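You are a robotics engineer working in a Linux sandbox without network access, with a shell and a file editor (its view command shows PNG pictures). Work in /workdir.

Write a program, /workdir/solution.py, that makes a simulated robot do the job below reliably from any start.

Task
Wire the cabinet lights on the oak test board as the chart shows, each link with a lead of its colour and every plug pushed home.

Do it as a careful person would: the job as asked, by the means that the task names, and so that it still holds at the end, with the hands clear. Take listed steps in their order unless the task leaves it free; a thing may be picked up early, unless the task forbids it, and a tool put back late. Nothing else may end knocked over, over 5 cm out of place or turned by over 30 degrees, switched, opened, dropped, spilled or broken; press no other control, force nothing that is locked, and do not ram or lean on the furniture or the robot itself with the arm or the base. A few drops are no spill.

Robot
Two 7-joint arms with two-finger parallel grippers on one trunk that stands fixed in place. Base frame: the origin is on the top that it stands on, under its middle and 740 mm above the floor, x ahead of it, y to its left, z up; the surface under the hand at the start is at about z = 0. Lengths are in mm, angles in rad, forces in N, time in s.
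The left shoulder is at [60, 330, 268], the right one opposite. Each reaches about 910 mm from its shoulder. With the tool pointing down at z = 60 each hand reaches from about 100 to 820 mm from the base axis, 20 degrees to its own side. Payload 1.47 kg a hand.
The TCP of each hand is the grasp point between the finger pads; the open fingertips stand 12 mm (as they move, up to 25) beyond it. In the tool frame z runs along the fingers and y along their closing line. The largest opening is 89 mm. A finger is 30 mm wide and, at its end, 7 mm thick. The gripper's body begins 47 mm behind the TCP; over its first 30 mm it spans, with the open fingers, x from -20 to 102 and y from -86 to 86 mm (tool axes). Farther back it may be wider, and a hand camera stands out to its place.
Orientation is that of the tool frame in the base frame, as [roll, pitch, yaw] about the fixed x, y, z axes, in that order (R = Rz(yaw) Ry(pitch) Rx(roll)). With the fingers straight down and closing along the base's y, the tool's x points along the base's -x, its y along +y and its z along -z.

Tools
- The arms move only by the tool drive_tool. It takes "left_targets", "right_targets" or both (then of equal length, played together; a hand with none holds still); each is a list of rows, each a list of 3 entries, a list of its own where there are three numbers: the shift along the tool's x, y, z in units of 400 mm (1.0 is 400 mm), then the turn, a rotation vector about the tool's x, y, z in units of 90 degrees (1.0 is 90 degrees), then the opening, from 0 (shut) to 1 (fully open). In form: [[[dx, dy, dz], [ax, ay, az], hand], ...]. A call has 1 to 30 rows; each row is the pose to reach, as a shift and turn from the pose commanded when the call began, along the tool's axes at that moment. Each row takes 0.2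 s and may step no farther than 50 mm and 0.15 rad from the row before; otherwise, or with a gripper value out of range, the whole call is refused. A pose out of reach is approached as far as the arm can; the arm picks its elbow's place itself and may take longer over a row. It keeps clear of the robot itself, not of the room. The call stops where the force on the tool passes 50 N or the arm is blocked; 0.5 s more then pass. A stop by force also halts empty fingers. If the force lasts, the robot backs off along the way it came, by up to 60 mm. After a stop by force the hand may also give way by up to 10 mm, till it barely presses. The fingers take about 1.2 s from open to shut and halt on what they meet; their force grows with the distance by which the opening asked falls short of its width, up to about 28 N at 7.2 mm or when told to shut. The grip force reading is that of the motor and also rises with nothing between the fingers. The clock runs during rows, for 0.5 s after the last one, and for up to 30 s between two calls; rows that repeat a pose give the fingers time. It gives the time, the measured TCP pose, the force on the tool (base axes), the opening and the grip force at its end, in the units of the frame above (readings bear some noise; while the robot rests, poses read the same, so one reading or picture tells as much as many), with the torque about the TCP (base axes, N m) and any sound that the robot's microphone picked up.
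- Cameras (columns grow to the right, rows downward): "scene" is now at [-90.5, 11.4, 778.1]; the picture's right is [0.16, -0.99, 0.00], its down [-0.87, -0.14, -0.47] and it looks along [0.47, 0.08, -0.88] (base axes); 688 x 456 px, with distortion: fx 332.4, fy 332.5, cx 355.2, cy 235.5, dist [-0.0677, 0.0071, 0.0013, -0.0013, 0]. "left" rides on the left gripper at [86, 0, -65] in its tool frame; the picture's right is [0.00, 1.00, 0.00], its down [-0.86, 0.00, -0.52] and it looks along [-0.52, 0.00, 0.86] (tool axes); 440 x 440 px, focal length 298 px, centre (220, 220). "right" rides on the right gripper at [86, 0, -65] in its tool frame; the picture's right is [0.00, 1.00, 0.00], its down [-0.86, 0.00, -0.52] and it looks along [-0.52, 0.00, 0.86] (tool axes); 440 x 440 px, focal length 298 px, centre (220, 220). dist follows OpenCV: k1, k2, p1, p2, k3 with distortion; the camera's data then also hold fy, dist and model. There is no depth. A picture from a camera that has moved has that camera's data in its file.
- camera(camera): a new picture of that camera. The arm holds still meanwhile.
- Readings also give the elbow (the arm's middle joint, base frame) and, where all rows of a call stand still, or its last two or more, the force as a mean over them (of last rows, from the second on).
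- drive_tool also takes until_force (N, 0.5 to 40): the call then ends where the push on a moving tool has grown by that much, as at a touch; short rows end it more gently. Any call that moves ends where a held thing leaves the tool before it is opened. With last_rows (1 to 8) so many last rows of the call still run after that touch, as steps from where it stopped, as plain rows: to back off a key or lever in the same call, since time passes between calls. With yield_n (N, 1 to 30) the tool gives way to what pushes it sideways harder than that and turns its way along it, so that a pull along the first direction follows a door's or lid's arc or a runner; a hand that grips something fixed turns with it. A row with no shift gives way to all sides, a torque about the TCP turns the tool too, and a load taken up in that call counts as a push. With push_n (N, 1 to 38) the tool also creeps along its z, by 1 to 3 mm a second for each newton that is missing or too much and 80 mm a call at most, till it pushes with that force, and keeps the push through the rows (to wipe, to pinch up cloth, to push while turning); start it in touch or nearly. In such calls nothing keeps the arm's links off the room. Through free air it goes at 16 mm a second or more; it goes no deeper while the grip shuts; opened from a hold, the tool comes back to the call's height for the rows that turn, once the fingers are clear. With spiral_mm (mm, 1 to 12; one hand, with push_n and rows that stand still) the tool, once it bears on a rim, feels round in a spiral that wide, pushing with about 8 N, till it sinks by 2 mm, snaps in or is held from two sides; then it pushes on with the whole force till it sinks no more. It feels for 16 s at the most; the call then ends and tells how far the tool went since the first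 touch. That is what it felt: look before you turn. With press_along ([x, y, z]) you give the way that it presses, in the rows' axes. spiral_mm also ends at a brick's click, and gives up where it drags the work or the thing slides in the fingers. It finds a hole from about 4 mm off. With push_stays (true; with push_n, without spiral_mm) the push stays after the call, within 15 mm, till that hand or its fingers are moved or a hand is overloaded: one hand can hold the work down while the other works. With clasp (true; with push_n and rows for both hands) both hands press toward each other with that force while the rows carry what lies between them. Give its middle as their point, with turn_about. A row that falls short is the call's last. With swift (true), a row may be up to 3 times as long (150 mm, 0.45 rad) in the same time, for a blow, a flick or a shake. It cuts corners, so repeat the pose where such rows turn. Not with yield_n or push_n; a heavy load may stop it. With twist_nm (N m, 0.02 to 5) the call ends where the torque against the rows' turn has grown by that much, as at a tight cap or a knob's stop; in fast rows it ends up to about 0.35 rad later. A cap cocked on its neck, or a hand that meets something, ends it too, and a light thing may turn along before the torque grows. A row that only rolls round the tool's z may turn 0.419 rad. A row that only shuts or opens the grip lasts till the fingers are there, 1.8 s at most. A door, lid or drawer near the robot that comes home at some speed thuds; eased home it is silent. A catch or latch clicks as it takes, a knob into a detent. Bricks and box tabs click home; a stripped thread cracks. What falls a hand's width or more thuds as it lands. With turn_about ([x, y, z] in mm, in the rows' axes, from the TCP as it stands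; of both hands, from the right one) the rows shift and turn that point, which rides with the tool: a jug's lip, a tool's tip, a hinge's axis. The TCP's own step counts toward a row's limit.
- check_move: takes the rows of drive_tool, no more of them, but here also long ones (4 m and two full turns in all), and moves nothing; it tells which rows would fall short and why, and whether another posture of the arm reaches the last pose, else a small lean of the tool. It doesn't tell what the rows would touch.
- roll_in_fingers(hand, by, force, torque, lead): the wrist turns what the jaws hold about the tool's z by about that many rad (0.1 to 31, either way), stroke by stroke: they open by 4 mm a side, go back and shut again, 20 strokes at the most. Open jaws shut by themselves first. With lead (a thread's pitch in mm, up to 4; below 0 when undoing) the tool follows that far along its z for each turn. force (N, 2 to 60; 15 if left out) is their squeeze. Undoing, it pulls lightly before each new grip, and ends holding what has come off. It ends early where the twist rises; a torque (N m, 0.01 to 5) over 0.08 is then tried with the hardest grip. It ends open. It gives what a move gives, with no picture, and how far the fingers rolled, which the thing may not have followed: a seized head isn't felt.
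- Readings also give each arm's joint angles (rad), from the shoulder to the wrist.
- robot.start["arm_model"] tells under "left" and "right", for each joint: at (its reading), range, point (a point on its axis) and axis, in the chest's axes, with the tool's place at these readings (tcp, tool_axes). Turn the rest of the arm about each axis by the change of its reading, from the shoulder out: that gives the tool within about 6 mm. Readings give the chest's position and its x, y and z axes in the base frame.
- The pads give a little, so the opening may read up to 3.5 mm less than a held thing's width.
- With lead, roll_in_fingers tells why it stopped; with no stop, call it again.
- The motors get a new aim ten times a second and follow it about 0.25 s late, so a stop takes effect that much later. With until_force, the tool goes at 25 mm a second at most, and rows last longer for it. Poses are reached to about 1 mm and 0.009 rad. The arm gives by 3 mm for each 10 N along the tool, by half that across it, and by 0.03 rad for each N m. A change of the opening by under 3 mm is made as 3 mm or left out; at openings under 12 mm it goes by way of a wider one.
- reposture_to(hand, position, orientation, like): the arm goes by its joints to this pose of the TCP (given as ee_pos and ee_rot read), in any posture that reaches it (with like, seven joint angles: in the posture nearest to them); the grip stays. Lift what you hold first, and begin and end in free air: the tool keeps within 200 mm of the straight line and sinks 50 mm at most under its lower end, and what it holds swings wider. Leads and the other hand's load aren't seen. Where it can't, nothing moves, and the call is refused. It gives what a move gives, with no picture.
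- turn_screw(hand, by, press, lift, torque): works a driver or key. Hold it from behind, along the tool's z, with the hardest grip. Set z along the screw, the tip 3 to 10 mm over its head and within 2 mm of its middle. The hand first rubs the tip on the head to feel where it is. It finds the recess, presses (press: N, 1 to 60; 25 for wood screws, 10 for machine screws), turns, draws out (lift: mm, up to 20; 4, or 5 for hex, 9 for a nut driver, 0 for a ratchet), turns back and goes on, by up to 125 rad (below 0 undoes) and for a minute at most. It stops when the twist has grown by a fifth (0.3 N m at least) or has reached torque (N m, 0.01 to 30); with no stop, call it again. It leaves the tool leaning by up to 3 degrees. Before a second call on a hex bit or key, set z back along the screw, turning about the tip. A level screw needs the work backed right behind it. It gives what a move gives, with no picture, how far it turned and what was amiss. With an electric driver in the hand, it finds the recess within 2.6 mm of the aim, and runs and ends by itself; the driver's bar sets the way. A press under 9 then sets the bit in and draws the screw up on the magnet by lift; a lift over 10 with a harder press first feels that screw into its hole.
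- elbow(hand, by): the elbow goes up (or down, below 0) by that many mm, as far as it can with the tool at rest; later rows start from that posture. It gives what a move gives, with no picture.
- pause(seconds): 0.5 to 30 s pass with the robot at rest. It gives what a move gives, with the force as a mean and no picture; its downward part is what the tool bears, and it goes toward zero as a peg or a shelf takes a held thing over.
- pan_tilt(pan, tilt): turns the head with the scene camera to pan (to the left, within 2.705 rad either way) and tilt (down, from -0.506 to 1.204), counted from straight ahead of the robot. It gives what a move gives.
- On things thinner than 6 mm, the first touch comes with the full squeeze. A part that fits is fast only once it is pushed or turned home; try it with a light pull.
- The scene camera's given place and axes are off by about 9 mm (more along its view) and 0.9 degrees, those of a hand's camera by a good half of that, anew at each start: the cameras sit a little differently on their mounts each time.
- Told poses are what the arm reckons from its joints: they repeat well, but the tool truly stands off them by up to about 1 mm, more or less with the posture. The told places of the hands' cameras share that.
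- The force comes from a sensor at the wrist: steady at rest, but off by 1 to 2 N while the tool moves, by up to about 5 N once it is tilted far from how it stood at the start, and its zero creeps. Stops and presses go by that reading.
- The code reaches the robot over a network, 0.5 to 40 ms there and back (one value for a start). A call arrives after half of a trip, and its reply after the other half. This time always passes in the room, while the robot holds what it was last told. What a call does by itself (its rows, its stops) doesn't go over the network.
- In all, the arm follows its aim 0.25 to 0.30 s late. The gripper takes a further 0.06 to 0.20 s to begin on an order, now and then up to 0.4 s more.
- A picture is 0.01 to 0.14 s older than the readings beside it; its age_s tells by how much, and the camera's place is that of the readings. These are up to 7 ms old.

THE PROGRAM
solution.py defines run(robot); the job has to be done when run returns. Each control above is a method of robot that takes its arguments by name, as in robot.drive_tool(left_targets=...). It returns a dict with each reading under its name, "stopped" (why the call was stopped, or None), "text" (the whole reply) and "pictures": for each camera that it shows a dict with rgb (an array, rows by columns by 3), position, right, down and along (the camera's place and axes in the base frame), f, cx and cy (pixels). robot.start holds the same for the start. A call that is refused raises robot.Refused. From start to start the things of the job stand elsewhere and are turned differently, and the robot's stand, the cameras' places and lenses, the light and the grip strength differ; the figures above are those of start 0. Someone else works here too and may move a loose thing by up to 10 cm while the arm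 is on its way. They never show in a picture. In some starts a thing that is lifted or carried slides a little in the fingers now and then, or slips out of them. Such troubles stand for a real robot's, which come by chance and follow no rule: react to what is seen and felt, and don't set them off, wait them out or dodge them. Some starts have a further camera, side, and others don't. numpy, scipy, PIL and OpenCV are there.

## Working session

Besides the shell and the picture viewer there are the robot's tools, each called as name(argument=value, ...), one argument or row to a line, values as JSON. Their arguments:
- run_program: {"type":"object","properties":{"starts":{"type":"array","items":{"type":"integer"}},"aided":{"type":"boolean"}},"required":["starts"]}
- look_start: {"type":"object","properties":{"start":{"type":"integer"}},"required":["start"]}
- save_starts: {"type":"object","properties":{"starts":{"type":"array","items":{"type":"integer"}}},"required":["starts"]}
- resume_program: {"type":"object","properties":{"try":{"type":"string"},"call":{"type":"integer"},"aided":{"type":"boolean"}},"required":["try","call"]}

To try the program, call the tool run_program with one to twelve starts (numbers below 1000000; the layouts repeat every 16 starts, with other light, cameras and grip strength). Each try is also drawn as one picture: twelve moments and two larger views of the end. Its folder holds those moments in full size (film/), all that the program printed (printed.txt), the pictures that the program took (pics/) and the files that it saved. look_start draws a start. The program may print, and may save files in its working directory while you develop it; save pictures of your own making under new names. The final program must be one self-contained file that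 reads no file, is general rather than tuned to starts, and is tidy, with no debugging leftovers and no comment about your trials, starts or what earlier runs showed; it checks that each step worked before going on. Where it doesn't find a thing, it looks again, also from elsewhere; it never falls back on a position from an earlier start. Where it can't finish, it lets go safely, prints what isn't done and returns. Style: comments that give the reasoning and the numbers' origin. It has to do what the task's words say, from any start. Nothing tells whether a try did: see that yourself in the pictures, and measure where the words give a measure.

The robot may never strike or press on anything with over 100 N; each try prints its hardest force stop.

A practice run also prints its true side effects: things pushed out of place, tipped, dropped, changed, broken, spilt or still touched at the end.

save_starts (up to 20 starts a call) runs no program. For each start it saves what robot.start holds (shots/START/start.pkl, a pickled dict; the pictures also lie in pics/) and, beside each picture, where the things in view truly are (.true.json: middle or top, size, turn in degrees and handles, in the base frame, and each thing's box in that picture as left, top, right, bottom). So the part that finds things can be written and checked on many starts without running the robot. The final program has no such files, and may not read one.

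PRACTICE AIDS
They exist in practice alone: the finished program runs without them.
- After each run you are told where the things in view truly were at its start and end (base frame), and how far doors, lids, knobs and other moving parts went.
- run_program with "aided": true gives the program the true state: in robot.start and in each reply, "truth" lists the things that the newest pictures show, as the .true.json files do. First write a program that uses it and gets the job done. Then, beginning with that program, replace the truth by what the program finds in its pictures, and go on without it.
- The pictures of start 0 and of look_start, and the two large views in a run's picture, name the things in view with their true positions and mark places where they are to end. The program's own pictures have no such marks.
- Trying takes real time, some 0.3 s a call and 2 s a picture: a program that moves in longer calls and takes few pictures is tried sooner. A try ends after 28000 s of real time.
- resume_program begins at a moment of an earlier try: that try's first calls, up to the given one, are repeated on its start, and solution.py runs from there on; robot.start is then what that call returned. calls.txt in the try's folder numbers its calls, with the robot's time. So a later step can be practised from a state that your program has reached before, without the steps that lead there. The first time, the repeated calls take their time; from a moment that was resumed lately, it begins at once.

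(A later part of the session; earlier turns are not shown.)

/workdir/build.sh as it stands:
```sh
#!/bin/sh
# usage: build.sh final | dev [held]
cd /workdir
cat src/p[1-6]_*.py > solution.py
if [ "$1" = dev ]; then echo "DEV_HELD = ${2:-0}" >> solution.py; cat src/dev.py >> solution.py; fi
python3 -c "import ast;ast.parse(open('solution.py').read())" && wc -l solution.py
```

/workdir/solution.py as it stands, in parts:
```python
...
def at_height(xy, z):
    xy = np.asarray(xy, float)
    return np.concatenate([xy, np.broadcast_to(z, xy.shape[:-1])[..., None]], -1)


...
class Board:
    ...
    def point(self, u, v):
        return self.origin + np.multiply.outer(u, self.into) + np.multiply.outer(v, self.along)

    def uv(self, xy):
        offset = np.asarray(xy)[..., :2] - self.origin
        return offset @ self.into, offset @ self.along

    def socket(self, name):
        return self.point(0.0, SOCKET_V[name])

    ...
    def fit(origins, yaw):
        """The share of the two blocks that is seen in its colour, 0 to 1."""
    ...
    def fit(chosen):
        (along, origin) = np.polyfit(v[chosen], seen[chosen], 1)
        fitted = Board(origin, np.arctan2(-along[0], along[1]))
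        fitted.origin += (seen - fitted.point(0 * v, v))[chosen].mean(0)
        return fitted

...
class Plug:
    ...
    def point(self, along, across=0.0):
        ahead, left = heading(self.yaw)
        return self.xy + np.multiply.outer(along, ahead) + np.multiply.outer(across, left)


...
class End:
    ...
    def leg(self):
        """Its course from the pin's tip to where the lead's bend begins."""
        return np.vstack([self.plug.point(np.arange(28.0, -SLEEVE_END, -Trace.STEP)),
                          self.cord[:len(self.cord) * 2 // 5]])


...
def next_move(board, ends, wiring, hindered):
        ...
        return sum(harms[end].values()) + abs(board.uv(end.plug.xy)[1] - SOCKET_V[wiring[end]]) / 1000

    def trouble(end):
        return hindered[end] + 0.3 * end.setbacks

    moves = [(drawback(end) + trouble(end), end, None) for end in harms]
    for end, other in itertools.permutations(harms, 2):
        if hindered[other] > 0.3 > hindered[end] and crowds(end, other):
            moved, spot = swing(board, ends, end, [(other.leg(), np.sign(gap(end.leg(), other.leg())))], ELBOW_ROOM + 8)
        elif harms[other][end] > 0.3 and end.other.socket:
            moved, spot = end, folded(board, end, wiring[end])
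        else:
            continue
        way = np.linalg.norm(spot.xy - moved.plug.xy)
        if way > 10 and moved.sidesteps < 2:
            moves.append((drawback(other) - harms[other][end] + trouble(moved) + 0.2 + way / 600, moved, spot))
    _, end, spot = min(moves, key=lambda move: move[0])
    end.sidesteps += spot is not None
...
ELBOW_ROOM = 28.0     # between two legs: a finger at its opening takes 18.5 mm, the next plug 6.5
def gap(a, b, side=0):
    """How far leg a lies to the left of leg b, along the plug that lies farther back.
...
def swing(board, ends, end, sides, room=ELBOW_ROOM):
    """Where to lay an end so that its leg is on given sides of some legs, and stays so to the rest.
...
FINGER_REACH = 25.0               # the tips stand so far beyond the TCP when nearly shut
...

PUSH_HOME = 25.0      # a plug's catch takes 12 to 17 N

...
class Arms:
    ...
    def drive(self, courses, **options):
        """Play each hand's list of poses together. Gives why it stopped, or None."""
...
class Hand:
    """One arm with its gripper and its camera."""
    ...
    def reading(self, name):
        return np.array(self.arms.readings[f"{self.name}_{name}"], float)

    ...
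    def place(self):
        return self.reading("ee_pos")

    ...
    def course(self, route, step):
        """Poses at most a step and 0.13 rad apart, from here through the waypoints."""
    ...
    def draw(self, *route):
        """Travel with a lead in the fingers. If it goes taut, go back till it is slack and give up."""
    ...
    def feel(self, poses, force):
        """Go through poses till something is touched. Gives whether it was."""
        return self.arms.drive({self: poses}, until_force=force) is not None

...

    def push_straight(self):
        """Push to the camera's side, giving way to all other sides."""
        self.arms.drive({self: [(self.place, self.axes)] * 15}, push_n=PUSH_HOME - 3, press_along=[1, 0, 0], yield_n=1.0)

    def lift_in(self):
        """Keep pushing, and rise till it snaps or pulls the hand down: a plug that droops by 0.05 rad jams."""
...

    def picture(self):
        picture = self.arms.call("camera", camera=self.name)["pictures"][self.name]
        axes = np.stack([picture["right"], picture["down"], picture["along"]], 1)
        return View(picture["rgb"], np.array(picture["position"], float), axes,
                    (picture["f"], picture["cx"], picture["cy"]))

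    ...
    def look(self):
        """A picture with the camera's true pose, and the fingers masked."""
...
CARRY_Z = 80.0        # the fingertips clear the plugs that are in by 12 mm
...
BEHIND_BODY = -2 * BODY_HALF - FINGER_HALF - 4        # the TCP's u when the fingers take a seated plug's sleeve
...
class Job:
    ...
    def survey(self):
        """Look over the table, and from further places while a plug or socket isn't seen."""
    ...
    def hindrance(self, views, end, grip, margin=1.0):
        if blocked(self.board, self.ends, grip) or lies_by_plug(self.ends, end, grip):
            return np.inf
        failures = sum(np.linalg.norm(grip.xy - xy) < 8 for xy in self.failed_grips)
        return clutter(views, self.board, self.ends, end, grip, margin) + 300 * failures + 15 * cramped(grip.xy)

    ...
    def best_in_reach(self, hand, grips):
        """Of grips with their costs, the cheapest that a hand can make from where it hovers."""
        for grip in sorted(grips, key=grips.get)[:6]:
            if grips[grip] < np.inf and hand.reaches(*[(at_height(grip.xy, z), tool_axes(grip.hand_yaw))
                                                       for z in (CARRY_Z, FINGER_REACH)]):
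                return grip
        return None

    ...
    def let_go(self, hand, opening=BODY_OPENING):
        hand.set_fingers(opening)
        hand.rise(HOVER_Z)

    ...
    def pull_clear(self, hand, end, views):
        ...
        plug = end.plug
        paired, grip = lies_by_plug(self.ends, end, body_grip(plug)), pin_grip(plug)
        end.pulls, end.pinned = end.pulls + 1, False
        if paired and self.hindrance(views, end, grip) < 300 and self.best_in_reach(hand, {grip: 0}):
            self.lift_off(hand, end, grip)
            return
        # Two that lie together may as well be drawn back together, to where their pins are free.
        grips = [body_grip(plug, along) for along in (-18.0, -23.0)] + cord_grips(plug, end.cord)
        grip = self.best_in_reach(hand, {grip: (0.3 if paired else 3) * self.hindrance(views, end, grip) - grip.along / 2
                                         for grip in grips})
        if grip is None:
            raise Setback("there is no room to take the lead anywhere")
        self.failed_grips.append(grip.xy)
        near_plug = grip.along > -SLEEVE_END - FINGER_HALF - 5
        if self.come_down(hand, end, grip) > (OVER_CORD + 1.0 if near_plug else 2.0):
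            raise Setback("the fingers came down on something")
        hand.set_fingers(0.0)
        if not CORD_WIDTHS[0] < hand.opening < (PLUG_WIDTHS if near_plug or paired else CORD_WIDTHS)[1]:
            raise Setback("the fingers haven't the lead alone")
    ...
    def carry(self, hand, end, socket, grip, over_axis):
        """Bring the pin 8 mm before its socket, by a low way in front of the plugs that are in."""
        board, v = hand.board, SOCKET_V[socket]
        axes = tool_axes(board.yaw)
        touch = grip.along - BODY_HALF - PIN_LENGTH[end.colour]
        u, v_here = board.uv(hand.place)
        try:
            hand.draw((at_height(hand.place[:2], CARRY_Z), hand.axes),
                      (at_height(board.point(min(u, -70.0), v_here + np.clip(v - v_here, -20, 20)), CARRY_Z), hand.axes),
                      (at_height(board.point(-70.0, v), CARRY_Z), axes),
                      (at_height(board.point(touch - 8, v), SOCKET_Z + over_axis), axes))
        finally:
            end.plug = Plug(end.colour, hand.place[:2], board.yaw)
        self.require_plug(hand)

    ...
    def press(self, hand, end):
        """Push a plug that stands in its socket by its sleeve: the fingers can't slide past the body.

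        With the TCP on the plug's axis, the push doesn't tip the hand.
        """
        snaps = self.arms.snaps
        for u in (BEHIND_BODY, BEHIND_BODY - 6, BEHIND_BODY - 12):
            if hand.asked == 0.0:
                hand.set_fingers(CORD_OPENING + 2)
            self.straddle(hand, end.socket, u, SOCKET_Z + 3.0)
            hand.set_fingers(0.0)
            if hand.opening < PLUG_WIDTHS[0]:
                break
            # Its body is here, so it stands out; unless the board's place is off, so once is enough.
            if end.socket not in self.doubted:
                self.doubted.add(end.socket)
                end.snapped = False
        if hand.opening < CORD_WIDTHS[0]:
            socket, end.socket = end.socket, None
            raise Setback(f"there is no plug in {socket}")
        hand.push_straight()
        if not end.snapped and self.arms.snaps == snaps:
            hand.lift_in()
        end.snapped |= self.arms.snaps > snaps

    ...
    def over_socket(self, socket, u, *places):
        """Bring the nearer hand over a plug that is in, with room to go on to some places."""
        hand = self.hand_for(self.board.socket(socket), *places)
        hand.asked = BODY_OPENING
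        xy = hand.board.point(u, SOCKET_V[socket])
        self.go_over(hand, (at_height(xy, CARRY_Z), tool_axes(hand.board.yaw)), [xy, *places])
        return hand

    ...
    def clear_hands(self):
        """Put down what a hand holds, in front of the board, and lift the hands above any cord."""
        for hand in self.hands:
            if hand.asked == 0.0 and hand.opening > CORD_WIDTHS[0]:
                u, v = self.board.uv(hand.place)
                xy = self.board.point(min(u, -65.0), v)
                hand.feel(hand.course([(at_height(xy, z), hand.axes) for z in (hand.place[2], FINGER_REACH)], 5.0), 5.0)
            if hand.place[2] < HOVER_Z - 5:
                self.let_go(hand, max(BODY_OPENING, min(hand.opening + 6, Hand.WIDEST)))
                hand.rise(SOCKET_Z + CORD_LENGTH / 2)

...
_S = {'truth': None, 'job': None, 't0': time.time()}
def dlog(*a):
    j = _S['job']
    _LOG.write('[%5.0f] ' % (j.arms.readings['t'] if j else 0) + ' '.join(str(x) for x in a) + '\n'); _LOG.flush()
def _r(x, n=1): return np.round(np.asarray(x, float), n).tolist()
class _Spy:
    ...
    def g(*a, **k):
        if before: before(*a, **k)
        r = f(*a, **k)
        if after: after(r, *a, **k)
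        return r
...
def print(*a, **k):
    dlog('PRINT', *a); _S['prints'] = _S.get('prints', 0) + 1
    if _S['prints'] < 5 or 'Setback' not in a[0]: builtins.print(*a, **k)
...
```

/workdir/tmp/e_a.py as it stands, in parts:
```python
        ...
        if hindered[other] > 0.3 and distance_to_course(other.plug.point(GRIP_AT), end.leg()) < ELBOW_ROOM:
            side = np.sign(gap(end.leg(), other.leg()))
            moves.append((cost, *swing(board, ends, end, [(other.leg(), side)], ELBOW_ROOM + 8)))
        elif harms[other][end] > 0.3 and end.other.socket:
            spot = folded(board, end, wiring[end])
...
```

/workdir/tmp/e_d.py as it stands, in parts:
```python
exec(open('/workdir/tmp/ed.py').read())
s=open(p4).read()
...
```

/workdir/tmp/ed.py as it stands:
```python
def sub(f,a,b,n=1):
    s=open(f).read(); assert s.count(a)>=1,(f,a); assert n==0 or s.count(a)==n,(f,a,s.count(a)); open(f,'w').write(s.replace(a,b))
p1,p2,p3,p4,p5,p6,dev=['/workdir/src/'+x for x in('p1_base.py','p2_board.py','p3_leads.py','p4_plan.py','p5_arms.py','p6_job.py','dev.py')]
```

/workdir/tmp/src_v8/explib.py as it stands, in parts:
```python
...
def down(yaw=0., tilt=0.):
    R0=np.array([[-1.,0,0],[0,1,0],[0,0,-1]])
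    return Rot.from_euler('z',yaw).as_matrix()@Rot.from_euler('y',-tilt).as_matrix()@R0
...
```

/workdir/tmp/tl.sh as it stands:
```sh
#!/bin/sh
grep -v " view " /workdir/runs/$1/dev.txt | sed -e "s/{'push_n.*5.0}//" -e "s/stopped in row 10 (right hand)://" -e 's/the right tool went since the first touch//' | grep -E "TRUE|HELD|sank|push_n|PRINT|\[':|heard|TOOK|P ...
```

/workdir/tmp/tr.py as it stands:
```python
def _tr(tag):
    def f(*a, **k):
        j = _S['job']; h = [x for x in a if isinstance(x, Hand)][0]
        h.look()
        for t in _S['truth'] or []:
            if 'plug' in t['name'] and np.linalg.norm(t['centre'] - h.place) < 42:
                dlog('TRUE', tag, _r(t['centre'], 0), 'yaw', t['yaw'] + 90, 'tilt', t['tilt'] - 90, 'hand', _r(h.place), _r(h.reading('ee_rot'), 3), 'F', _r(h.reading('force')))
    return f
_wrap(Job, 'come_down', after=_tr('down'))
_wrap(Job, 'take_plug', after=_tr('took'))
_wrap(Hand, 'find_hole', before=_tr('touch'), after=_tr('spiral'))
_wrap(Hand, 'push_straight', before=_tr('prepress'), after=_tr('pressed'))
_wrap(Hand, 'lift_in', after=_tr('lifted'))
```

```bash
cd /workdir && tmp/tl.sh 049_start325
```

```text
[  742] TOOK over 18.6 opening 12.7
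[  759]   #27 10  r [463.3, -181.0, 55.2] F[0.0, 0.0, 0.5] op12.5 el [-307]  it sank and bears again, or is held from two sides [': [8.5, 0.3, 0.5]']
[  766]   #31 15 {'push_n': 22.0, 'press_along': [1, 0, 0], 'yield_n': 1.0} r [440.0, -181.5, 38.2] F[-21.5, 0.6, 0.5] op7.6 el [-305]  
[  769]   #32 4 {'push_n': 22.0, 'press_along': [1, 0, 0]} r [440.1, -181.5, 38.3] F[-23.2, 0.3, 1.2] op7.6 el [-305]  
[  771]   #33 4 {'push_n': 22.0, 'press_along': [1, 0, 0]} r [446.0, -181.1, 41.1] F[-20.7, 0.3, 1.9] op7.6 el [-306]  ['heard: snap']
[  778] PLUGGED SPLITTER 3 right
[  780] PRINT The cords are twisted together; feeling whether WINDOW IN leads to SPLITTER 3.
[  788]   #43 5  r [441.0, -181.6, 54.4] F[0.9, -0.2, 0.4] op12.7 el [-307]  ['heard: pop']
[  823]   #50 10  r [467.6, -181.0, 54.8] F[-0.5, -0.1, 0.5] op12.7 el [-305]  it sank and bears again, or is held from two sides [': [14.2, 0.3, 0.4]', 'heard: snap']
[  830] PLUGGED SPLITTER 3 right
[  832] PRINT The cords are twisted together; feeling whether SINK IN leads to SPLITTER 2.
[  839]   #59 5  r [441.9, -137.3, 54.4] F[0.9, -0.3, 0.8] op12.0 el [-301]  ['heard: pop']
[  863]   #66 10  r [468.0, -136.9, 55.5] F[-0.3, 0.1, 0.9] op12.0 el [-300]  it sank and bears again, or is held from two sides [': [10.4, 0.0, 1.1]', 'heard: snap']
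[  870] PLUGGED SPLITTER 2 right
[  872] PRINT The cords are twisted together; feeling whether DRIVER OUT leads to DIMMER IN.
[  881]   #75 5  l [442.3, 164.8, 54.8] F[-0.3, 0.7, -0.2] op12.7 el [299]  ['heard: pop']
[  919]   #91 1  l [465.8, 165.1, 54.2] F[-8.5, -0.6, -3.4] op12.7 el [296]  ['heard: snap']
[  926] PLUGGED DIMMER IN left
[  934] PRINT All links are plugged as the chart shows.
```

```bash
cd /workdir && for r in 026 028 036 044; do echo $r $(cat runs/${r}_*/dev.txt | grep -c PRESSED) $(for d in runs/${r}_*; do awk '/SURVEY [0-9]+ $/{f=1} /MOVE|UNPLUG/{f=0} f&&/PRESSED.*SNAP/' $d/dev.txt | sed "s#^#$(basename $d)#" | cut -c1-60; done); done
python3 tmp/mkres.py 1 044_start325:19 && cat >> solution.py <<'EOF'
def _show(tag, h, name):
    h.look()
    y = h.board.socket(name)[1]
    for t in _S['truth'] or []:
        if 'plug' in t['name'] and abs(t['centre'][1] - y) < 10 and t['centre'][2] > 30:
            dlog('EXP', tag, name, t['centre'], 'yaw', t['yaw'] + 90, 'tilt', t['tilt'] - 90, t['foot_top_z'], 'hand', _r(h.place), 'F', _r(h.reading('force')))
def _A(h): h.arms.drive({h: [(h.place, h.axes)] * 15}, push_n=22, press_along=[1, 0, 0], yield_n=1.0)
def _B(h): h.arms.drive({h: [(h.place + [0, 0, z], h.axes) for z in (1.5, 3, 4, 4, 4, 4, 4, 4, 4, 4)]}, push_n=22, press_along=[1, 0, 0])
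def _C(h):
    z = h.place[2]; _A(h); _show('mid', h, _S['nm'])
    h.arms.drive({h: [(h.place + [0, 0, z + 1 - h.place[2]], h.axes)] * 5}, push_n=22, press_along=[1, 0, 0])
def _step3(j):
    j.survey()
    for f in (_B, _A, _C):
        for name in ("DRIVER OUT", "DIMMER OUT", "SPLITTER IN"):
            end = next(e for e in j.ends if e.socket == name); _S['nm'] = name
            hand = j.over_socket(name, BEHIND_BODY); _show('before', hand, name)
            Hand.push_straight = lambda h: (_show('shut', h, name), f(h), _show('push', h, name))
            j.press(hand, end); j.let_go(hand); _show('after' + f.__name__, hand, name)
    return True
Job.step = _step3
EOF
```

```text
026 137
028 137
036 145
044 162
2015 solution.py
044_start325:19 708.2 
[  708] MOVE b11 -> SPLITTER 3 call 457
```

resume_program(
  try="044_start325",
  call=457,
  aided=true,
)

```text
start 325: the program ran to its end; ended at 873 s after 122 calls; force stops 0; side effects: none; picture: runs/050_start325/film.png
truly, at the start (base frame, mm): yellow lead middle [343.0, 307.0, 3.0]; yellow plug middle [440.0, 385.0, 7.0], turned -64.0 degrees; yellow plug middle [464.0, 329.0, 7.0], turned -66.0 degrees; red lead middle [261.0, 263.0, 4.0]; red plug middle [373.0, 215.0, 7.0], turned -120.0 degrees; red plug middle [341.0, 175.0, 7.0], turned -125.0 degrees; red lead middle [336.0, 74.0, 3.0]; red plug middle [441.0, 136.0, 7.0], turned -74.0 degrees; red plug middle [458.0, 78.0, 7.0], turned -74.0 degrees; black lead middle [266.0, -68.0, 3.0]; black plug middle [374.0, -8.0, 7.0], turned -75.0 degrees; black plug middle [389.0, -66.0, 7.0], turned -75.0 degrees; black lead middle [290.0, -160.0, 4.0]; black plug middle [411.0, -130.0, 7.0], turned -89.0 degrees;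 black plug middle [407.0, -189.0, 6.0], turned -90.0 degrees; black lead middle [250.0, -233.0, 4.0]
truly, at the end (base frame, mm): yellow lead middle [373.0, 326.0, 19.0]; yellow plug middle [478.0, 440.0, 36.0], turned -90.0 degrees; yellow plug middle [478.0, 211.0, 36.0], turned -90.0 degrees; red lead middle [362.0, 234.0, 17.0]; red plug middle [475.0, 305.0, 35.0], turned -91.0 degrees; red plug middle [476.0, 165.0, 36.0], turned -90.0 degrees; red lead middle [365.0, 35.0, 16.0]; red plug middle [476.0, 119.0, 35.0], turned -90.0 degrees; red plug middle [476.0, -49.0, 35.0], turned -90.0 degrees; black lead middle [363.0, -29.0, 15.0]; black plug middle [478.0, 35.0, 36.0], turned -90.0 degrees; black plug middle [478.0, -93.0, 36.0], turned -90.0 degrees; black lead middle [365.0, -119.0, 16.0]; black plug middle [402.0, 56.0, 8.0], turned -75.0 degrees; black plug middle [478.0, -268.0, 36.0], turned -91.0 degrees; black lead middle [374.0, -254.0, 19.0]
All links are plugged as the chart shows.
plugged 11 surveys 1 t 873 real 250
```

```bash
cd /workdir && grep EXP runs/050_start325/dev.txt
```

```text
[  736] EXP before DRIVER OUT [476.0, 305.0, 36.0] yaw 0.0 tilt 1 [27.0, 44.0] hand [442.1, 304.8, 79.8] F [-0.6, 0.8, 0.3]
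[  740] EXP shut DRIVER OUT [476.0, 305.0, 36.0] yaw 1.0 tilt 1 [27.0, 44.0] hand [441.5, 304.6, 39.0] F [-0.6, 1.1, 0.3]
[  742] EXP push DRIVER OUT [476.0, 305.0, 35.0] yaw 0.0 tilt 2 [26.0, 45.0] hand [441.6, 304.8, 38.2] F [-20.8, 2.2, 2.5]
[  749] EXP after_B DRIVER OUT [476.0, 305.0, 36.0] yaw 0.0 tilt 2 [27.0, 44.0] hand [442.2, 304.3, 114.7] F [-0.5, 0.9, 0.3]
[  751] EXP before DIMMER OUT [476.0, 119.0, 36.0] yaw 0.0 tilt 0 [29.0, 43.0] hand [441.3, 118.6, 80.3] F [-0.4, 0.9, 0.3]
[  754] EXP shut DIMMER OUT [476.0, 119.0, 36.0] yaw 1.0 tilt 0 [29.0, 43.0] hand [441.6, 118.8, 38.7] F [-0.4, 0.4, 0.5]
[  757] EXP push DIMMER OUT [476.0, 119.0, 36.0] yaw 0.0 tilt 2 [28.0, 43.0] hand [441.6, 119.0, 38.1] F [-22.9, 2.3, 3.1]
[  763] EXP after_B DIMMER OUT [476.0, 119.0, 36.0] yaw 0.0 tilt 1 [29.0, 43.0] hand [441.6, 118.9, 114.8] F [-0.7, 0.6, 0.3]
[  766] EXP before SPLITTER IN [476.0, -49.0, 36.0] yaw 0.0 tilt 0 [28.0, 44.0] hand [440.6, -49.9, 79.8] F [0.8, -0.1, 0.6]
[  769] EXP shut SPLITTER IN [476.0, -49.0, 36.0] yaw 1.0 tilt 0 [28.0, 44.0] hand [439.8, -49.8, 39.0] F [0.8, 0.3, 0.7]
[  772] EXP push SPLITTER IN [476.0, -49.0, 36.0] yaw 0.0 tilt 1 [28.0, 44.0] hand [439.9, -48.8, 38.3] F [-21.7, -1.4, 2.9]
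[  778] EXP after_B SPLITTER IN [476.0, -49.0, 36.0] yaw 0.0 tilt 1 [28.0, 44.0] hand [440.2, -47.8, 114.5] F [0.8, -0.1, 0.5]
[  779] EXP before DRIVER OUT [476.0, 305.0, 36.0] yaw 0.0 tilt 2 [27.0, 44.0] hand [442.2, 305.0, 79.8] F [-0.8, 0.8, 0.4]
[  782] EXP shut DRIVER OUT [476.0, 304.0, 36.0] yaw 1.0 tilt 1 [27.0, 44.0] hand [441.7, 304.4, 38.9] F [-0.7, 0.8, 0.4]
[  786] EXP push DRIVER OUT [475.0, 305.0, 34.0] yaw -2.0 tilt 6 [23.0, 45.0] hand [441.7, 305.3, 36.1] F [-21.8, 1.7, 1.2]
[  792] EXP after_A DRIVER OUT [475.0, 305.0, 35.0] yaw -2.0 tilt 4 [25.0, 45.0] hand [441.8, 305.4, 114.8] F [-0.7, 0.8, 0.4]
[  794] EXP before DIMMER OUT [476.0, 119.0, 36.0] yaw 0.0 tilt 1 [29.0, 43.0] hand [441.4, 118.1, 78.6] F [-0.6, 0.9, 0.3]
[  798] EXP shut DIMMER OUT [476.0, 119.0, 36.0] yaw 1.0 tilt 1 [29.0, 43.0] hand [442.2, 118.9, 39.4] F [-0.4, 0.7, 0.1]
[  801] EXP push DIMMER OUT [475.0, 119.0, 34.0] yaw 0.0 tilt 5 [26.0, 43.0] hand [442.4, 119.0, 36.9] F [-20.9, 0.5, 0.8]
[  808] EXP after_A DIMMER OUT [475.0, 119.0, 35.0] yaw 0.0 tilt 3 [27.0, 43.0] hand [442.2, 119.4, 115.0] F [-0.6, 0.7, 0.0]
[  809] EXP before SPLITTER IN [476.0, -49.0, 36.0] yaw 0.0 tilt 1 [28.0, 44.0] hand [439.5, -49.0, 79.3] F [0.9, -0.2, 1.0]
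[  813] EXP shut SPLITTER IN [476.0, -49.0, 36.0] yaw 1.0 tilt 0 [28.0, 44.0] hand [439.8, -49.8, 39.2] F [0.6, 0.2, 0.6]
[  816] EXP push SPLITTER IN [476.0, -49.0, 35.0] yaw 1.0 tilt 4 [25.0, 44.0] hand [439.9, -49.0, 37.0] F [-22.1, -0.3, 1.6]
[  822] EXP after_A SPLITTER IN [475.0, -49.0, 35.0] yaw 0.0 tilt 3 [26.0, 44.0] hand [439.1, -49.3, 115.1] F [1.0, -0.3, 0.6]
[  824] EXP before DRIVER OUT [475.0, 305.0, 35.0] yaw -2.0 tilt 4 [25.0, 45.0] hand [441.4, 304.5, 79.6] F [-0.8, 0.8, 0.2]
[  827] EXP shut DRIVER OUT [475.0, 305.0, 35.0] yaw 0.0 tilt 4 [25.0, 45.0] hand [442.7, 304.6, 39.9] F [-0.7, 0.9, 0.1]
[  831] EXP mid DRIVER OUT [475.0, 305.0, 33.0] yaw -3.0 tilt 8 [22.0, 45.0] hand [443.1, 305.1, 37.6] F [-23.0, 0.2, 1.9]
[  832] EXP push DRIVER OUT [476.0, 305.0, 35.0] yaw -1.0 tilt 4 [25.0, 45.0] hand [443.4, 305.0, 40.2] F [-21.8, 1.3, -0.3]
[  838] EXP after_C DRIVER OUT [475.0, 305.0, 35.0] yaw -1.0 tilt 3 [25.0, 45.0] hand [443.1, 305.3, 115.2] F [-0.6, 0.9, -0.1]
[  840] EXP before DIMMER OUT [475.0, 119.0, 35.0] yaw 0.0 tilt 3 [27.0, 43.0] hand [441.6, 118.3, 79.1] F [-0.9, 0.6, 0.0]
[  844] EXP shut DIMMER OUT [475.0, 119.0, 35.0] yaw 0.0 tilt 3 [27.0, 43.0] hand [442.0, 119.1, 39.6] F [-0.6, 0.9, 0.1]
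[  847] EXP mid DIMMER OUT [475.0, 119.0, 34.0] yaw 0.0 tilt 7 [24.0, 43.0] hand [442.4, 119.4, 37.7] F [-22.4, 0.9, 1.6]
[  849] EXP push DIMMER OUT [476.0, 119.0, 35.0] yaw 0.0 tilt 3 [27.0, 43.0] hand [442.7, 119.5, 40.0] F [-21.6, 0.5, -0.2]
[  855] EXP after_C DIMMER OUT [476.0, 119.0, 35.0] yaw 0.0 tilt 2 [27.0, 43.0] hand [442.4, 119.2, 114.5] F [-1.0, 0.7, -0.1]
[  858] EXP before SPLITTER IN [475.0, -49.0, 35.0] yaw 0.0 tilt 3 [26.0, 44.0] hand [441.3, -50.8, 81.1] F [0.4, -0.1, 0.8]
[  862] EXP shut SPLITTER IN [475.0, -49.0, 35.0] yaw 1.0 tilt 3 [26.0, 44.0] hand [439.4, -49.2, 38.8] F [0.8, -0.6, 0.6]
[  865] EXP mid SPLITTER IN [475.0, -49.0, 34.0] yaw 0.0 tilt 7 [24.0, 44.0] hand [439.6, -48.2, 36.4] F [-21.2, -0.5, 2.2]
[  867] EXP push SPLITTER IN [476.0, -49.0, 35.0] yaw 0.0 tilt 3 [26.0, 44.0] hand [439.9, -48.8, 39.0] F [-21.8, -1.7, 1.1]
[  873] EXP after_C SPLITTER IN [476.0, -49.0, 35.0] yaw 0.0 tilt 2 [27.0, 44.0] hand [439.4, -48.7, 115.2] F [0.6, -0.2, 0.6]
```

```bash
cd /workdir && python3 - <<'EOF'
exec(open('/workdir/tmp/ed.py').read())
s=open(p5).read()
a=s.index('    def push_straight(self):'); b=s.index('    def picture(self):')
s=s[:a]+'''    def push_straight(self, till_snap):
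        """Push to the camera's side. The arm sags by 0.25 mm for each N of that, so it is told to rise as much.

        A plug that is only part way in droops, and jams at 0.05 rad. So the hand
        may rise on till it snaps, or till the plug pulls it down.
        """
        def push(rises):
            self.arms.drive({self: [(self.place + [0, 0, z], self.axes) for z in rises]},
                            push_n=PUSH_ON_SLEEVE, press_along=[1, 0, 0])

        snaps = self.arms.snaps
        push(np.minimum(np.arange(1.5, 16.0, 1.5), 0.25 * PUSH_ON_SLEEVE))
        for _ in range(6):
            if not till_snap or self.arms.snaps > snaps or self.reading("force")[2] < -4.0:
                break
            push([1.0] * 4)

'''+s[b:]
open(p5,'w').write(s)
sub(p5,'''PUSH_HOME = 25.0      # a plug's catch takes 12 to 17 N''','''PUSH_HOME, PUSH_ON_SLEEVE = 25.0, 22.0        # a plug's catch takes 12 to 17 N''')
sub(p6,'''        hand.push_straight()
        if not end.snapped and self.arms.snaps == snaps:
            hand.lift_in()
''','''        hand.push_straight(till_snap=not end.snapped)
''')
EOF
sed -i "/lift_in/d" tmp/tr.py
python3 tmp/mkres.py 3 044_start325:19 && sed -i '/^Job.press_all=/d' solution.py && cat tmp/tr.py >> solution.py
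```

```text
2017 solution.py
044_start325:19 708.2 
[  708] MOVE b11 -> SPLITTER 3 call 457
```

resume_program(
  try="044_start325",
  call=457,
  aided=true,
)

```text
start 325: the program ran to its end; ended at 951 s after 156 calls; force stops 0; side effects: none; picture: runs/051_start325/film.png
truly, at the start (base frame, mm): yellow lead middle [343.0, 307.0, 3.0]; yellow plug middle [440.0, 385.0, 7.0], turned -64.0 degrees; yellow plug middle [464.0, 329.0, 7.0], turned -66.0 degrees; red lead middle [261.0, 263.0, 4.0]; red plug middle [373.0, 215.0, 7.0], turned -120.0 degrees; red plug middle [341.0, 175.0, 7.0], turned -125.0 degrees; red lead middle [336.0, 74.0, 3.0]; red plug middle [441.0, 136.0, 7.0], turned -74.0 degrees; red plug middle [458.0, 78.0, 7.0], turned -74.0 degrees; black lead middle [266.0, -68.0, 3.0]; black plug middle [374.0, -8.0, 7.0], turned -75.0 degrees; black plug middle [389.0, -66.0, 7.0], turned -75.0 degrees; black lead middle [290.0, -160.0, 4.0]; black plug middle [411.0, -130.0, 7.0], turned -89.0 degrees; black plug middle [407.0, -189.0, 6.0], turned -90.0 degrees; black lead middle [250.0, -233.0, 4.0]
truly, at the end (base frame, mm): yellow lead middle [373.0, 325.0, 19.0]; yellow plug middle [478.0, 440.0, 36.0], turned -89.0 degrees; yellow plug middle [478.0, 211.0, 36.0], turned -90.0 degrees; red lead middle [363.0, 233.0, 17.0]; red plug middle [476.0, 305.0, 36.0], turned -90.0 degrees; red plug middle [476.0, 165.0, 36.0], turned -90.0 degrees; red lead middle [365.0, 35.0, 19.0]; red plug middle [476.0, 119.0, 36.0], turned -90.0 degrees; red plug middle [476.0, -49.0, 36.0], turned -90.0 degrees; black lead middle [362.0, -28.0, 17.0]; black plug middle [478.0, 35.0, 36.0], turned -90.0 degrees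; black plug middle [478.0, -93.0, 36.0], turned -90.0 degrees; black lead middle [362.0, -227.0, 18.0]; black plug middle [478.0, -181.0, 36.0], turned -91.0 degrees; black plug middle [478.0, -268.0, 36.0], turned -90.0 degrees; black lead middle [374.0, -254.0, 21.0]
All links are plugged as the chart shows.
plugged 12 surveys 3 t 951 real 386
```

```bash
cd /workdir && tmp/tl.sh 051_start325 | grep -v "#.* 10 {'push_n': 22"
```

```text
[  741] TRUE down [403.0, 57.0, 7.0] yaw 10.0 tilt -3 hand [390.7, 57.8, 25.3] [3.14, 0.005, 0.101] F [0.5, -0.2, 1.0]
[  742] TOOK over 18.7 opening 12.7
[  742] TRUE took [402.0, 59.0, 7.0] yaw 8.0 tilt -2 hand [390.7, 57.8, 25.2] [3.14, 0.005, 0.101] F [0.7, 0.1, 0.6]
[  759] TRUE touch [466.0, -181.0, 37.0] yaw 4.0 tilt -2 hand [454.5, -181.1, 54.4] [-3.136, -0.002, -0.002] F [0.0, -0.1, 0.7]
[  759]   #30 10  r [462.7, -181.1, 55.3] F[-0.3, -0.2, 0.5] op12.0 el [-307]  it sank and bears again, or is held from two sides [': [6.2, -0.1, 0.8]']
[  762] TRUE spiral [473.0, -181.0, 37.0] yaw 8.0 tilt -3 hand [462.7, -181.1, 55.3] [3.138, 0.032, 0.007] F [-0.3, -0.2, 0.5]
[  766] TRUE prepress [472.0, -181.0, 35.0] yaw -2.0 tilt 2 hand [439.6, -181.4, 39.1] [-3.14, 0.002, 0.005] F [0.2, 0.9, 0.5]
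[  768]   #37 4 {'push_n': 22.0, 'press_along': [1, 0, 0]} r [440.4, -181.5, 38.6] F[-20.6, 0.4, 0.5] op7.1 el [-305]  
[  769]   #38 4 {'push_n': 22.0, 'press_along': [1, 0, 0]} r [445.9, -181.0, 40.7] F[-22.7, 1.3, 2.5] op7.6 el [-306]  ['heard: snap']
[  771] TRUE pressed [478.0, -181.0, 36.0] yaw 0.0 tilt 0 hand [445.9, -181.0, 40.7] [3.136, 0.026, 0.012] F [-22.7, 1.3, 2.5]
[  777] PLUGGED SPLITTER 3 right
[  788] TRUE prepress [478.0, 439.0, 36.0] yaw 2.0 tilt 0 hand [442.0, 439.2, 38.9] [3.14, -0.002, 0.0] F [-0.7, 1.8, 0.4]
[  791] TRUE pressed [478.0, 440.0, 36.0] yaw 1.0 tilt 1 hand [442.1, 439.5, 38.6] [3.135, 0.023, 0.009] F [-22.0, 1.7, 1.6]
[  802] TRUE prepress [476.0, 305.0, 36.0] yaw -1.0 tilt 1 hand [442.5, 305.5, 38.6] [-3.137, 0.0, 0.002] F [-0.4, 1.1, 0.2]
[  805] TRUE pressed [476.0, 305.0, 35.0] yaw -1.0 tilt 2 hand [442.7, 305.2, 38.4] [-3.138, 0.026, 0.0] F [-23.4, 1.5, 2.5]
[  816] TRUE prepress [478.0, 211.0, 36.0] yaw 1.0 tilt 0 hand [441.9, 210.7, 39.0] [-3.138, 0.0, -0.001] F [-0.8, 0.8, 0.4]
[  819] TRUE pressed [478.0, 211.0, 36.0] yaw 0.0 tilt 1 hand [442.1, 211.1, 39.0] [-3.133, 0.025, -0.007] F [-22.3, 1.3, 1.6]
[  829] TRUE prepress [476.0, 165.0, 36.0] yaw 0.0 tilt 0 hand [441.6, 164.9, 39.8] [-3.14, -0.002, 0.0] F [-0.7, 0.7, 0.1]
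[  832] TRUE pressed [476.0, 165.0, 36.0] yaw 0.0 tilt 1 hand [441.8, 165.2, 39.6] [-3.133, 0.023, -0.007] F [-19.6, 0.6, 0.2]
[  843] TRUE prepress [476.0, 119.0, 36.0] yaw 1.0 tilt 0 hand [441.9, 118.9, 38.7] [3.138, -0.004, -0.002] F [-0.2, 0.9, 0.3]
[  845] TRUE pressed [476.0, 119.0, 36.0] yaw 1.0 tilt 1 hand [442.0, 119.1, 38.8] [-3.136, 0.019, -0.009] F [-22.2, 2.0, 0.8]
[  856] TRUE prepress [478.0, 36.0, 36.0] yaw -1.0 tilt 0 hand [442.2, 36.3, 38.7] [3.142, -0.003, 0.002] F [-0.7, -0.8, 0.0]
[  859] TRUE pressed [478.0, 35.0, 36.0] yaw 0.0 tilt 0 hand [442.6, 35.3, 38.8] [-3.131, 0.017, -0.009] F [-22.3, 1.3, 0.1]
[  871] TRUE prepress [476.0, -49.0, 36.0] yaw 1.0 tilt 0 hand [441.2, -49.6, 39.3] [3.136, 0.002, 0.0] F [0.8, -0.2, 1.0]
[  874] TRUE pressed [476.0, -49.0, 36.0] yaw 0.0 tilt 0 hand [441.4, -48.9, 39.7] [3.131, 0.023, 0.012] F [-23.4, -2.3, 2.1]
[  885] TRUE prepress [478.0, -93.0, 36.0] yaw 0.0 tilt 0 hand [440.0, -93.2, 38.6] [3.141, -0.002, -0.007] F [1.0, -0.3, 0.7]
[  887] TRUE pressed [478.0, -93.0, 36.0] yaw 0.0 tilt 1 hand [440.3, -93.0, 38.2] [3.138, 0.021, 0.007] F [-21.1, -0.7, 1.2]
[  912] TRUE prepress [478.0, -181.0, 36.0] yaw -1.0 tilt 0 hand [439.4, -180.4, 37.8] [3.141, 0.006, 0.002] F [0.4, -0.7, 0.7]
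[  914] TRUE pressed [478.0, -181.0, 36.0] yaw -2.0 tilt 1 hand [439.6, -180.7, 37.7] [3.135, 0.03, 0.009] F [-22.5, -1.0, 2.4]
[  926] TRUE prepress [478.0, -268.0, 36.0] yaw 1.0 tilt 0 hand [440.2, -268.8, 39.2] [3.138, -0.001, 0.004] F [0.3, -0.5, 0.7]
[  928] TRUE pressed [478.0, -268.0, 36.0] yaw 0.0 tilt 1 hand [440.4, -268.1, 39.0] [3.135, 0.025, 0.005] F [-23.0, -0.4, 3.3]
[  951] PRINT All links are plugged as the chart shows.
```

```bash
cd /workdir && ./build.sh final && python3 - <<'EOF'
import ast,re,collections
s=open('solution.py').read(); t=ast.parse(s)
words=collections.Counter(re.findall(r'[A-Za-z_]\w*',re.sub(r'#.*','',s)))
defs=set()
for n in ast.walk(t):
    if isinstance(n,(ast.FunctionDef,ast.ClassDef)): defs.add(n.name)
    if isinstance(n,ast.Name) and isinstance(n.ctx,ast.Store): defs.add(n.id)
    if isinstance(n,ast.Attribute) and isinstance(n.ctx,ast.Store): defs.add(n.attr)
    if isinstance(n,ast.alias): defs.add(n.asname or n.name)
print('once:',[d for d in defs if words[d]<2])
for f in ast.walk(t):
    if isinstance(f,ast.FunctionDef):
        st={n.id for n in ast.walk(f) if isinstance(n,ast.Name) and isinstance(n.ctx,ast.Store)}|{a.arg for a in f.args.args}
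        ld={n.id for n in ast.walk(f) if isinstance(n,ast.Name) and isinstance(n.ctx,ast.Load)}
        u=st-ld-{'_','self'}
        if u: print(f.name,u)
loads={n.attr for n in ast.walk(t) if isinstance(n,ast.Attribute) and isinstance(n.ctx,ast.Load)}
print('attrs never read',{n.attr for n in ast.walk(t) if isinstance(n,ast.Attribute) and isinstance(n.ctx,ast.Store)}-loads)
for i,l in enumerate(s.split('\n'),1):
    if len(l)>118: print(i,len(l),l.strip()[:70])
print([l for l in s.split('\n') if re.search(r'\b(start \d|layout|trial|tries|run \d|truth|debug|open\()',l)])
EOF
head -20 solution.py
```

```text
1916 solution.py
once: []
attrs never read set()
635 119 ridge = cv2.GaussianBlur(view.plug_tints[end.colour], (0, 0), 0.6 * CO
891 120 moved, spot = swing(board, ends, end, [(other.leg(), np.sign(gap(end.l
1279 119 self.arms.drive({self: [(self.place, self.axes)] * 10}, push_n=PUSH_HO
1362 119 self.arms.travel({hand: [(np.array(place), axes)] * 2 for hand, place 
1522 119 hand.travel((at_height(grip.xy, CARRY_Z + 10), axes), (at_height(grip.
1628 121 grip = self.best_in_reach(hand, {grip: (0.3 if paired else 3) * self.h
1701 121 (at_height(board.point(min(u, -70.0), v_here + np.clip(v - v_here, -20
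1892 120 hand.feel(hand.course([(at_height(xy, z), hand.axes) for z in (hand.pl
['    tries = [(fit(origins, yaw), yaw) for yaw in np.arange(-0.3, 0.31, 0.05)]', '    shares, yaw = max(tries, key=lambda t: t[0].max())']
import contextlib
import itertools

import cv2
import numpy as np
from scipy.ndimage import gaussian_filter1d, map_coordinates, maximum_filter, uniform_filter
from scipy.optimize import least_squares, minimize
from scipy.spatial.transform import Rotation

# ---------------------------------------------------------------------------
# The job and the things (lengths in mm, angles in rad, forces in N)
# ---------------------------------------------------------------------------

# The chart's rows: socket, colour of the lead, socket.
CHART = (
    ("SENSOR OUT", "yellow", "DIMMER SENSOR"),
    ("DRIVER OUT", "red", "DIMMER IN"),
    ("DIMMER OUT", "red", "SPLITTER IN"),
    ("SPLITTER 1", "black", "HOB IN"),
    ("SPLITTER 2", "black", "SINK IN"),
```

```bash
cd /workdir && python3 - <<'EOF'
exec(open('/workdir/tmp/ed.py').read())
sub(p1,'import contextlib\n','''"""Wire the cabinet lights on the oak test board as its chart shows.

The hand cameras find the board, the plugs and the cords that join them. One
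plug at a time is then taken by its body, felt into its socket and pushed till
it snaps. The table is looked over before every move, so a lead that was moved,
slipped or came out is simply taken up again. At the end the cords are traced
once more, and each plug gets a last push.
"""
import contextlib
''')
sub(p2,'''    tries = [(fit(origins, yaw), yaw) for yaw in np.arange(-0.3, 0.31, 0.05)]
    shares, yaw = max(tries, key=lambda t: t[0].max())''','''    fits = [(fit(origins, yaw), yaw) for yaw in np.arange(-0.3, 0.31, 0.05)]
    shares, yaw = max(fits, key=lambda f: f[0].max())''')
sub(p4,'''            moved, spot = swing(board, ends, end, [(other.leg(), np.sign(gap(end.leg(), other.leg())))], ELBOW_ROOM + 8)
''','''            side = np.sign(gap(end.leg(), other.leg()))
            moved, spot = swing(board, ends, end, [(other.leg(), side)], ELBOW_ROOM + 8)
''')
sub(p6,'''        grip = self.best_in_reach(hand, {grip: (0.3 if paired else 3) * self.hindrance(views, end, grip) - grip.along / 2
                                         for grip in grips})
''','''        care = 0.3 if paired else 3.0
        grip = self.best_in_reach(hand, {g: care * self.hindrance(views, end, g) - g.along / 2 for g in grips})
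''')
sub(p6,'''        u, v_here = board.uv(hand.place)
        try:
            hand.draw((at_height(hand.place[:2], CARRY_Z), hand.axes),
                      (at_height(board.point(min(u, -70.0), v_here + np.clip(v - v_here, -20, 20)), CARRY_Z), hand.axes),
''','''        u, v_here = board.uv(hand.place)
        out = board.point(min(u, -70.0), v_here + np.clip(v - v_here, -20, 20))
        try:
            hand.draw((at_height(hand.place[:2], CARRY_Z), hand.axes),
                      (at_height(out, CARRY_Z), hand.axes),
''')
sub(p6,'''                hand.feel(hand.course([(at_height(xy, z), hand.axes) for z in (hand.place[2], FINGER_REACH)], 5.0), 5.0)
''','''                down = [(at_height(xy, z), hand.axes) for z in (hand.place[2], FINGER_REACH)]
                hand.feel(hand.course(down, 5.0), 5.0)
''')
EOF
cp -r src tmp/src_v9; ./build.sh final; awk 'length>120' solution.py; md5sum solution.py
```

```text
1927 solution.py
5cec86c5cc358a26c0c8e967bc6af4d5  solution.py
```

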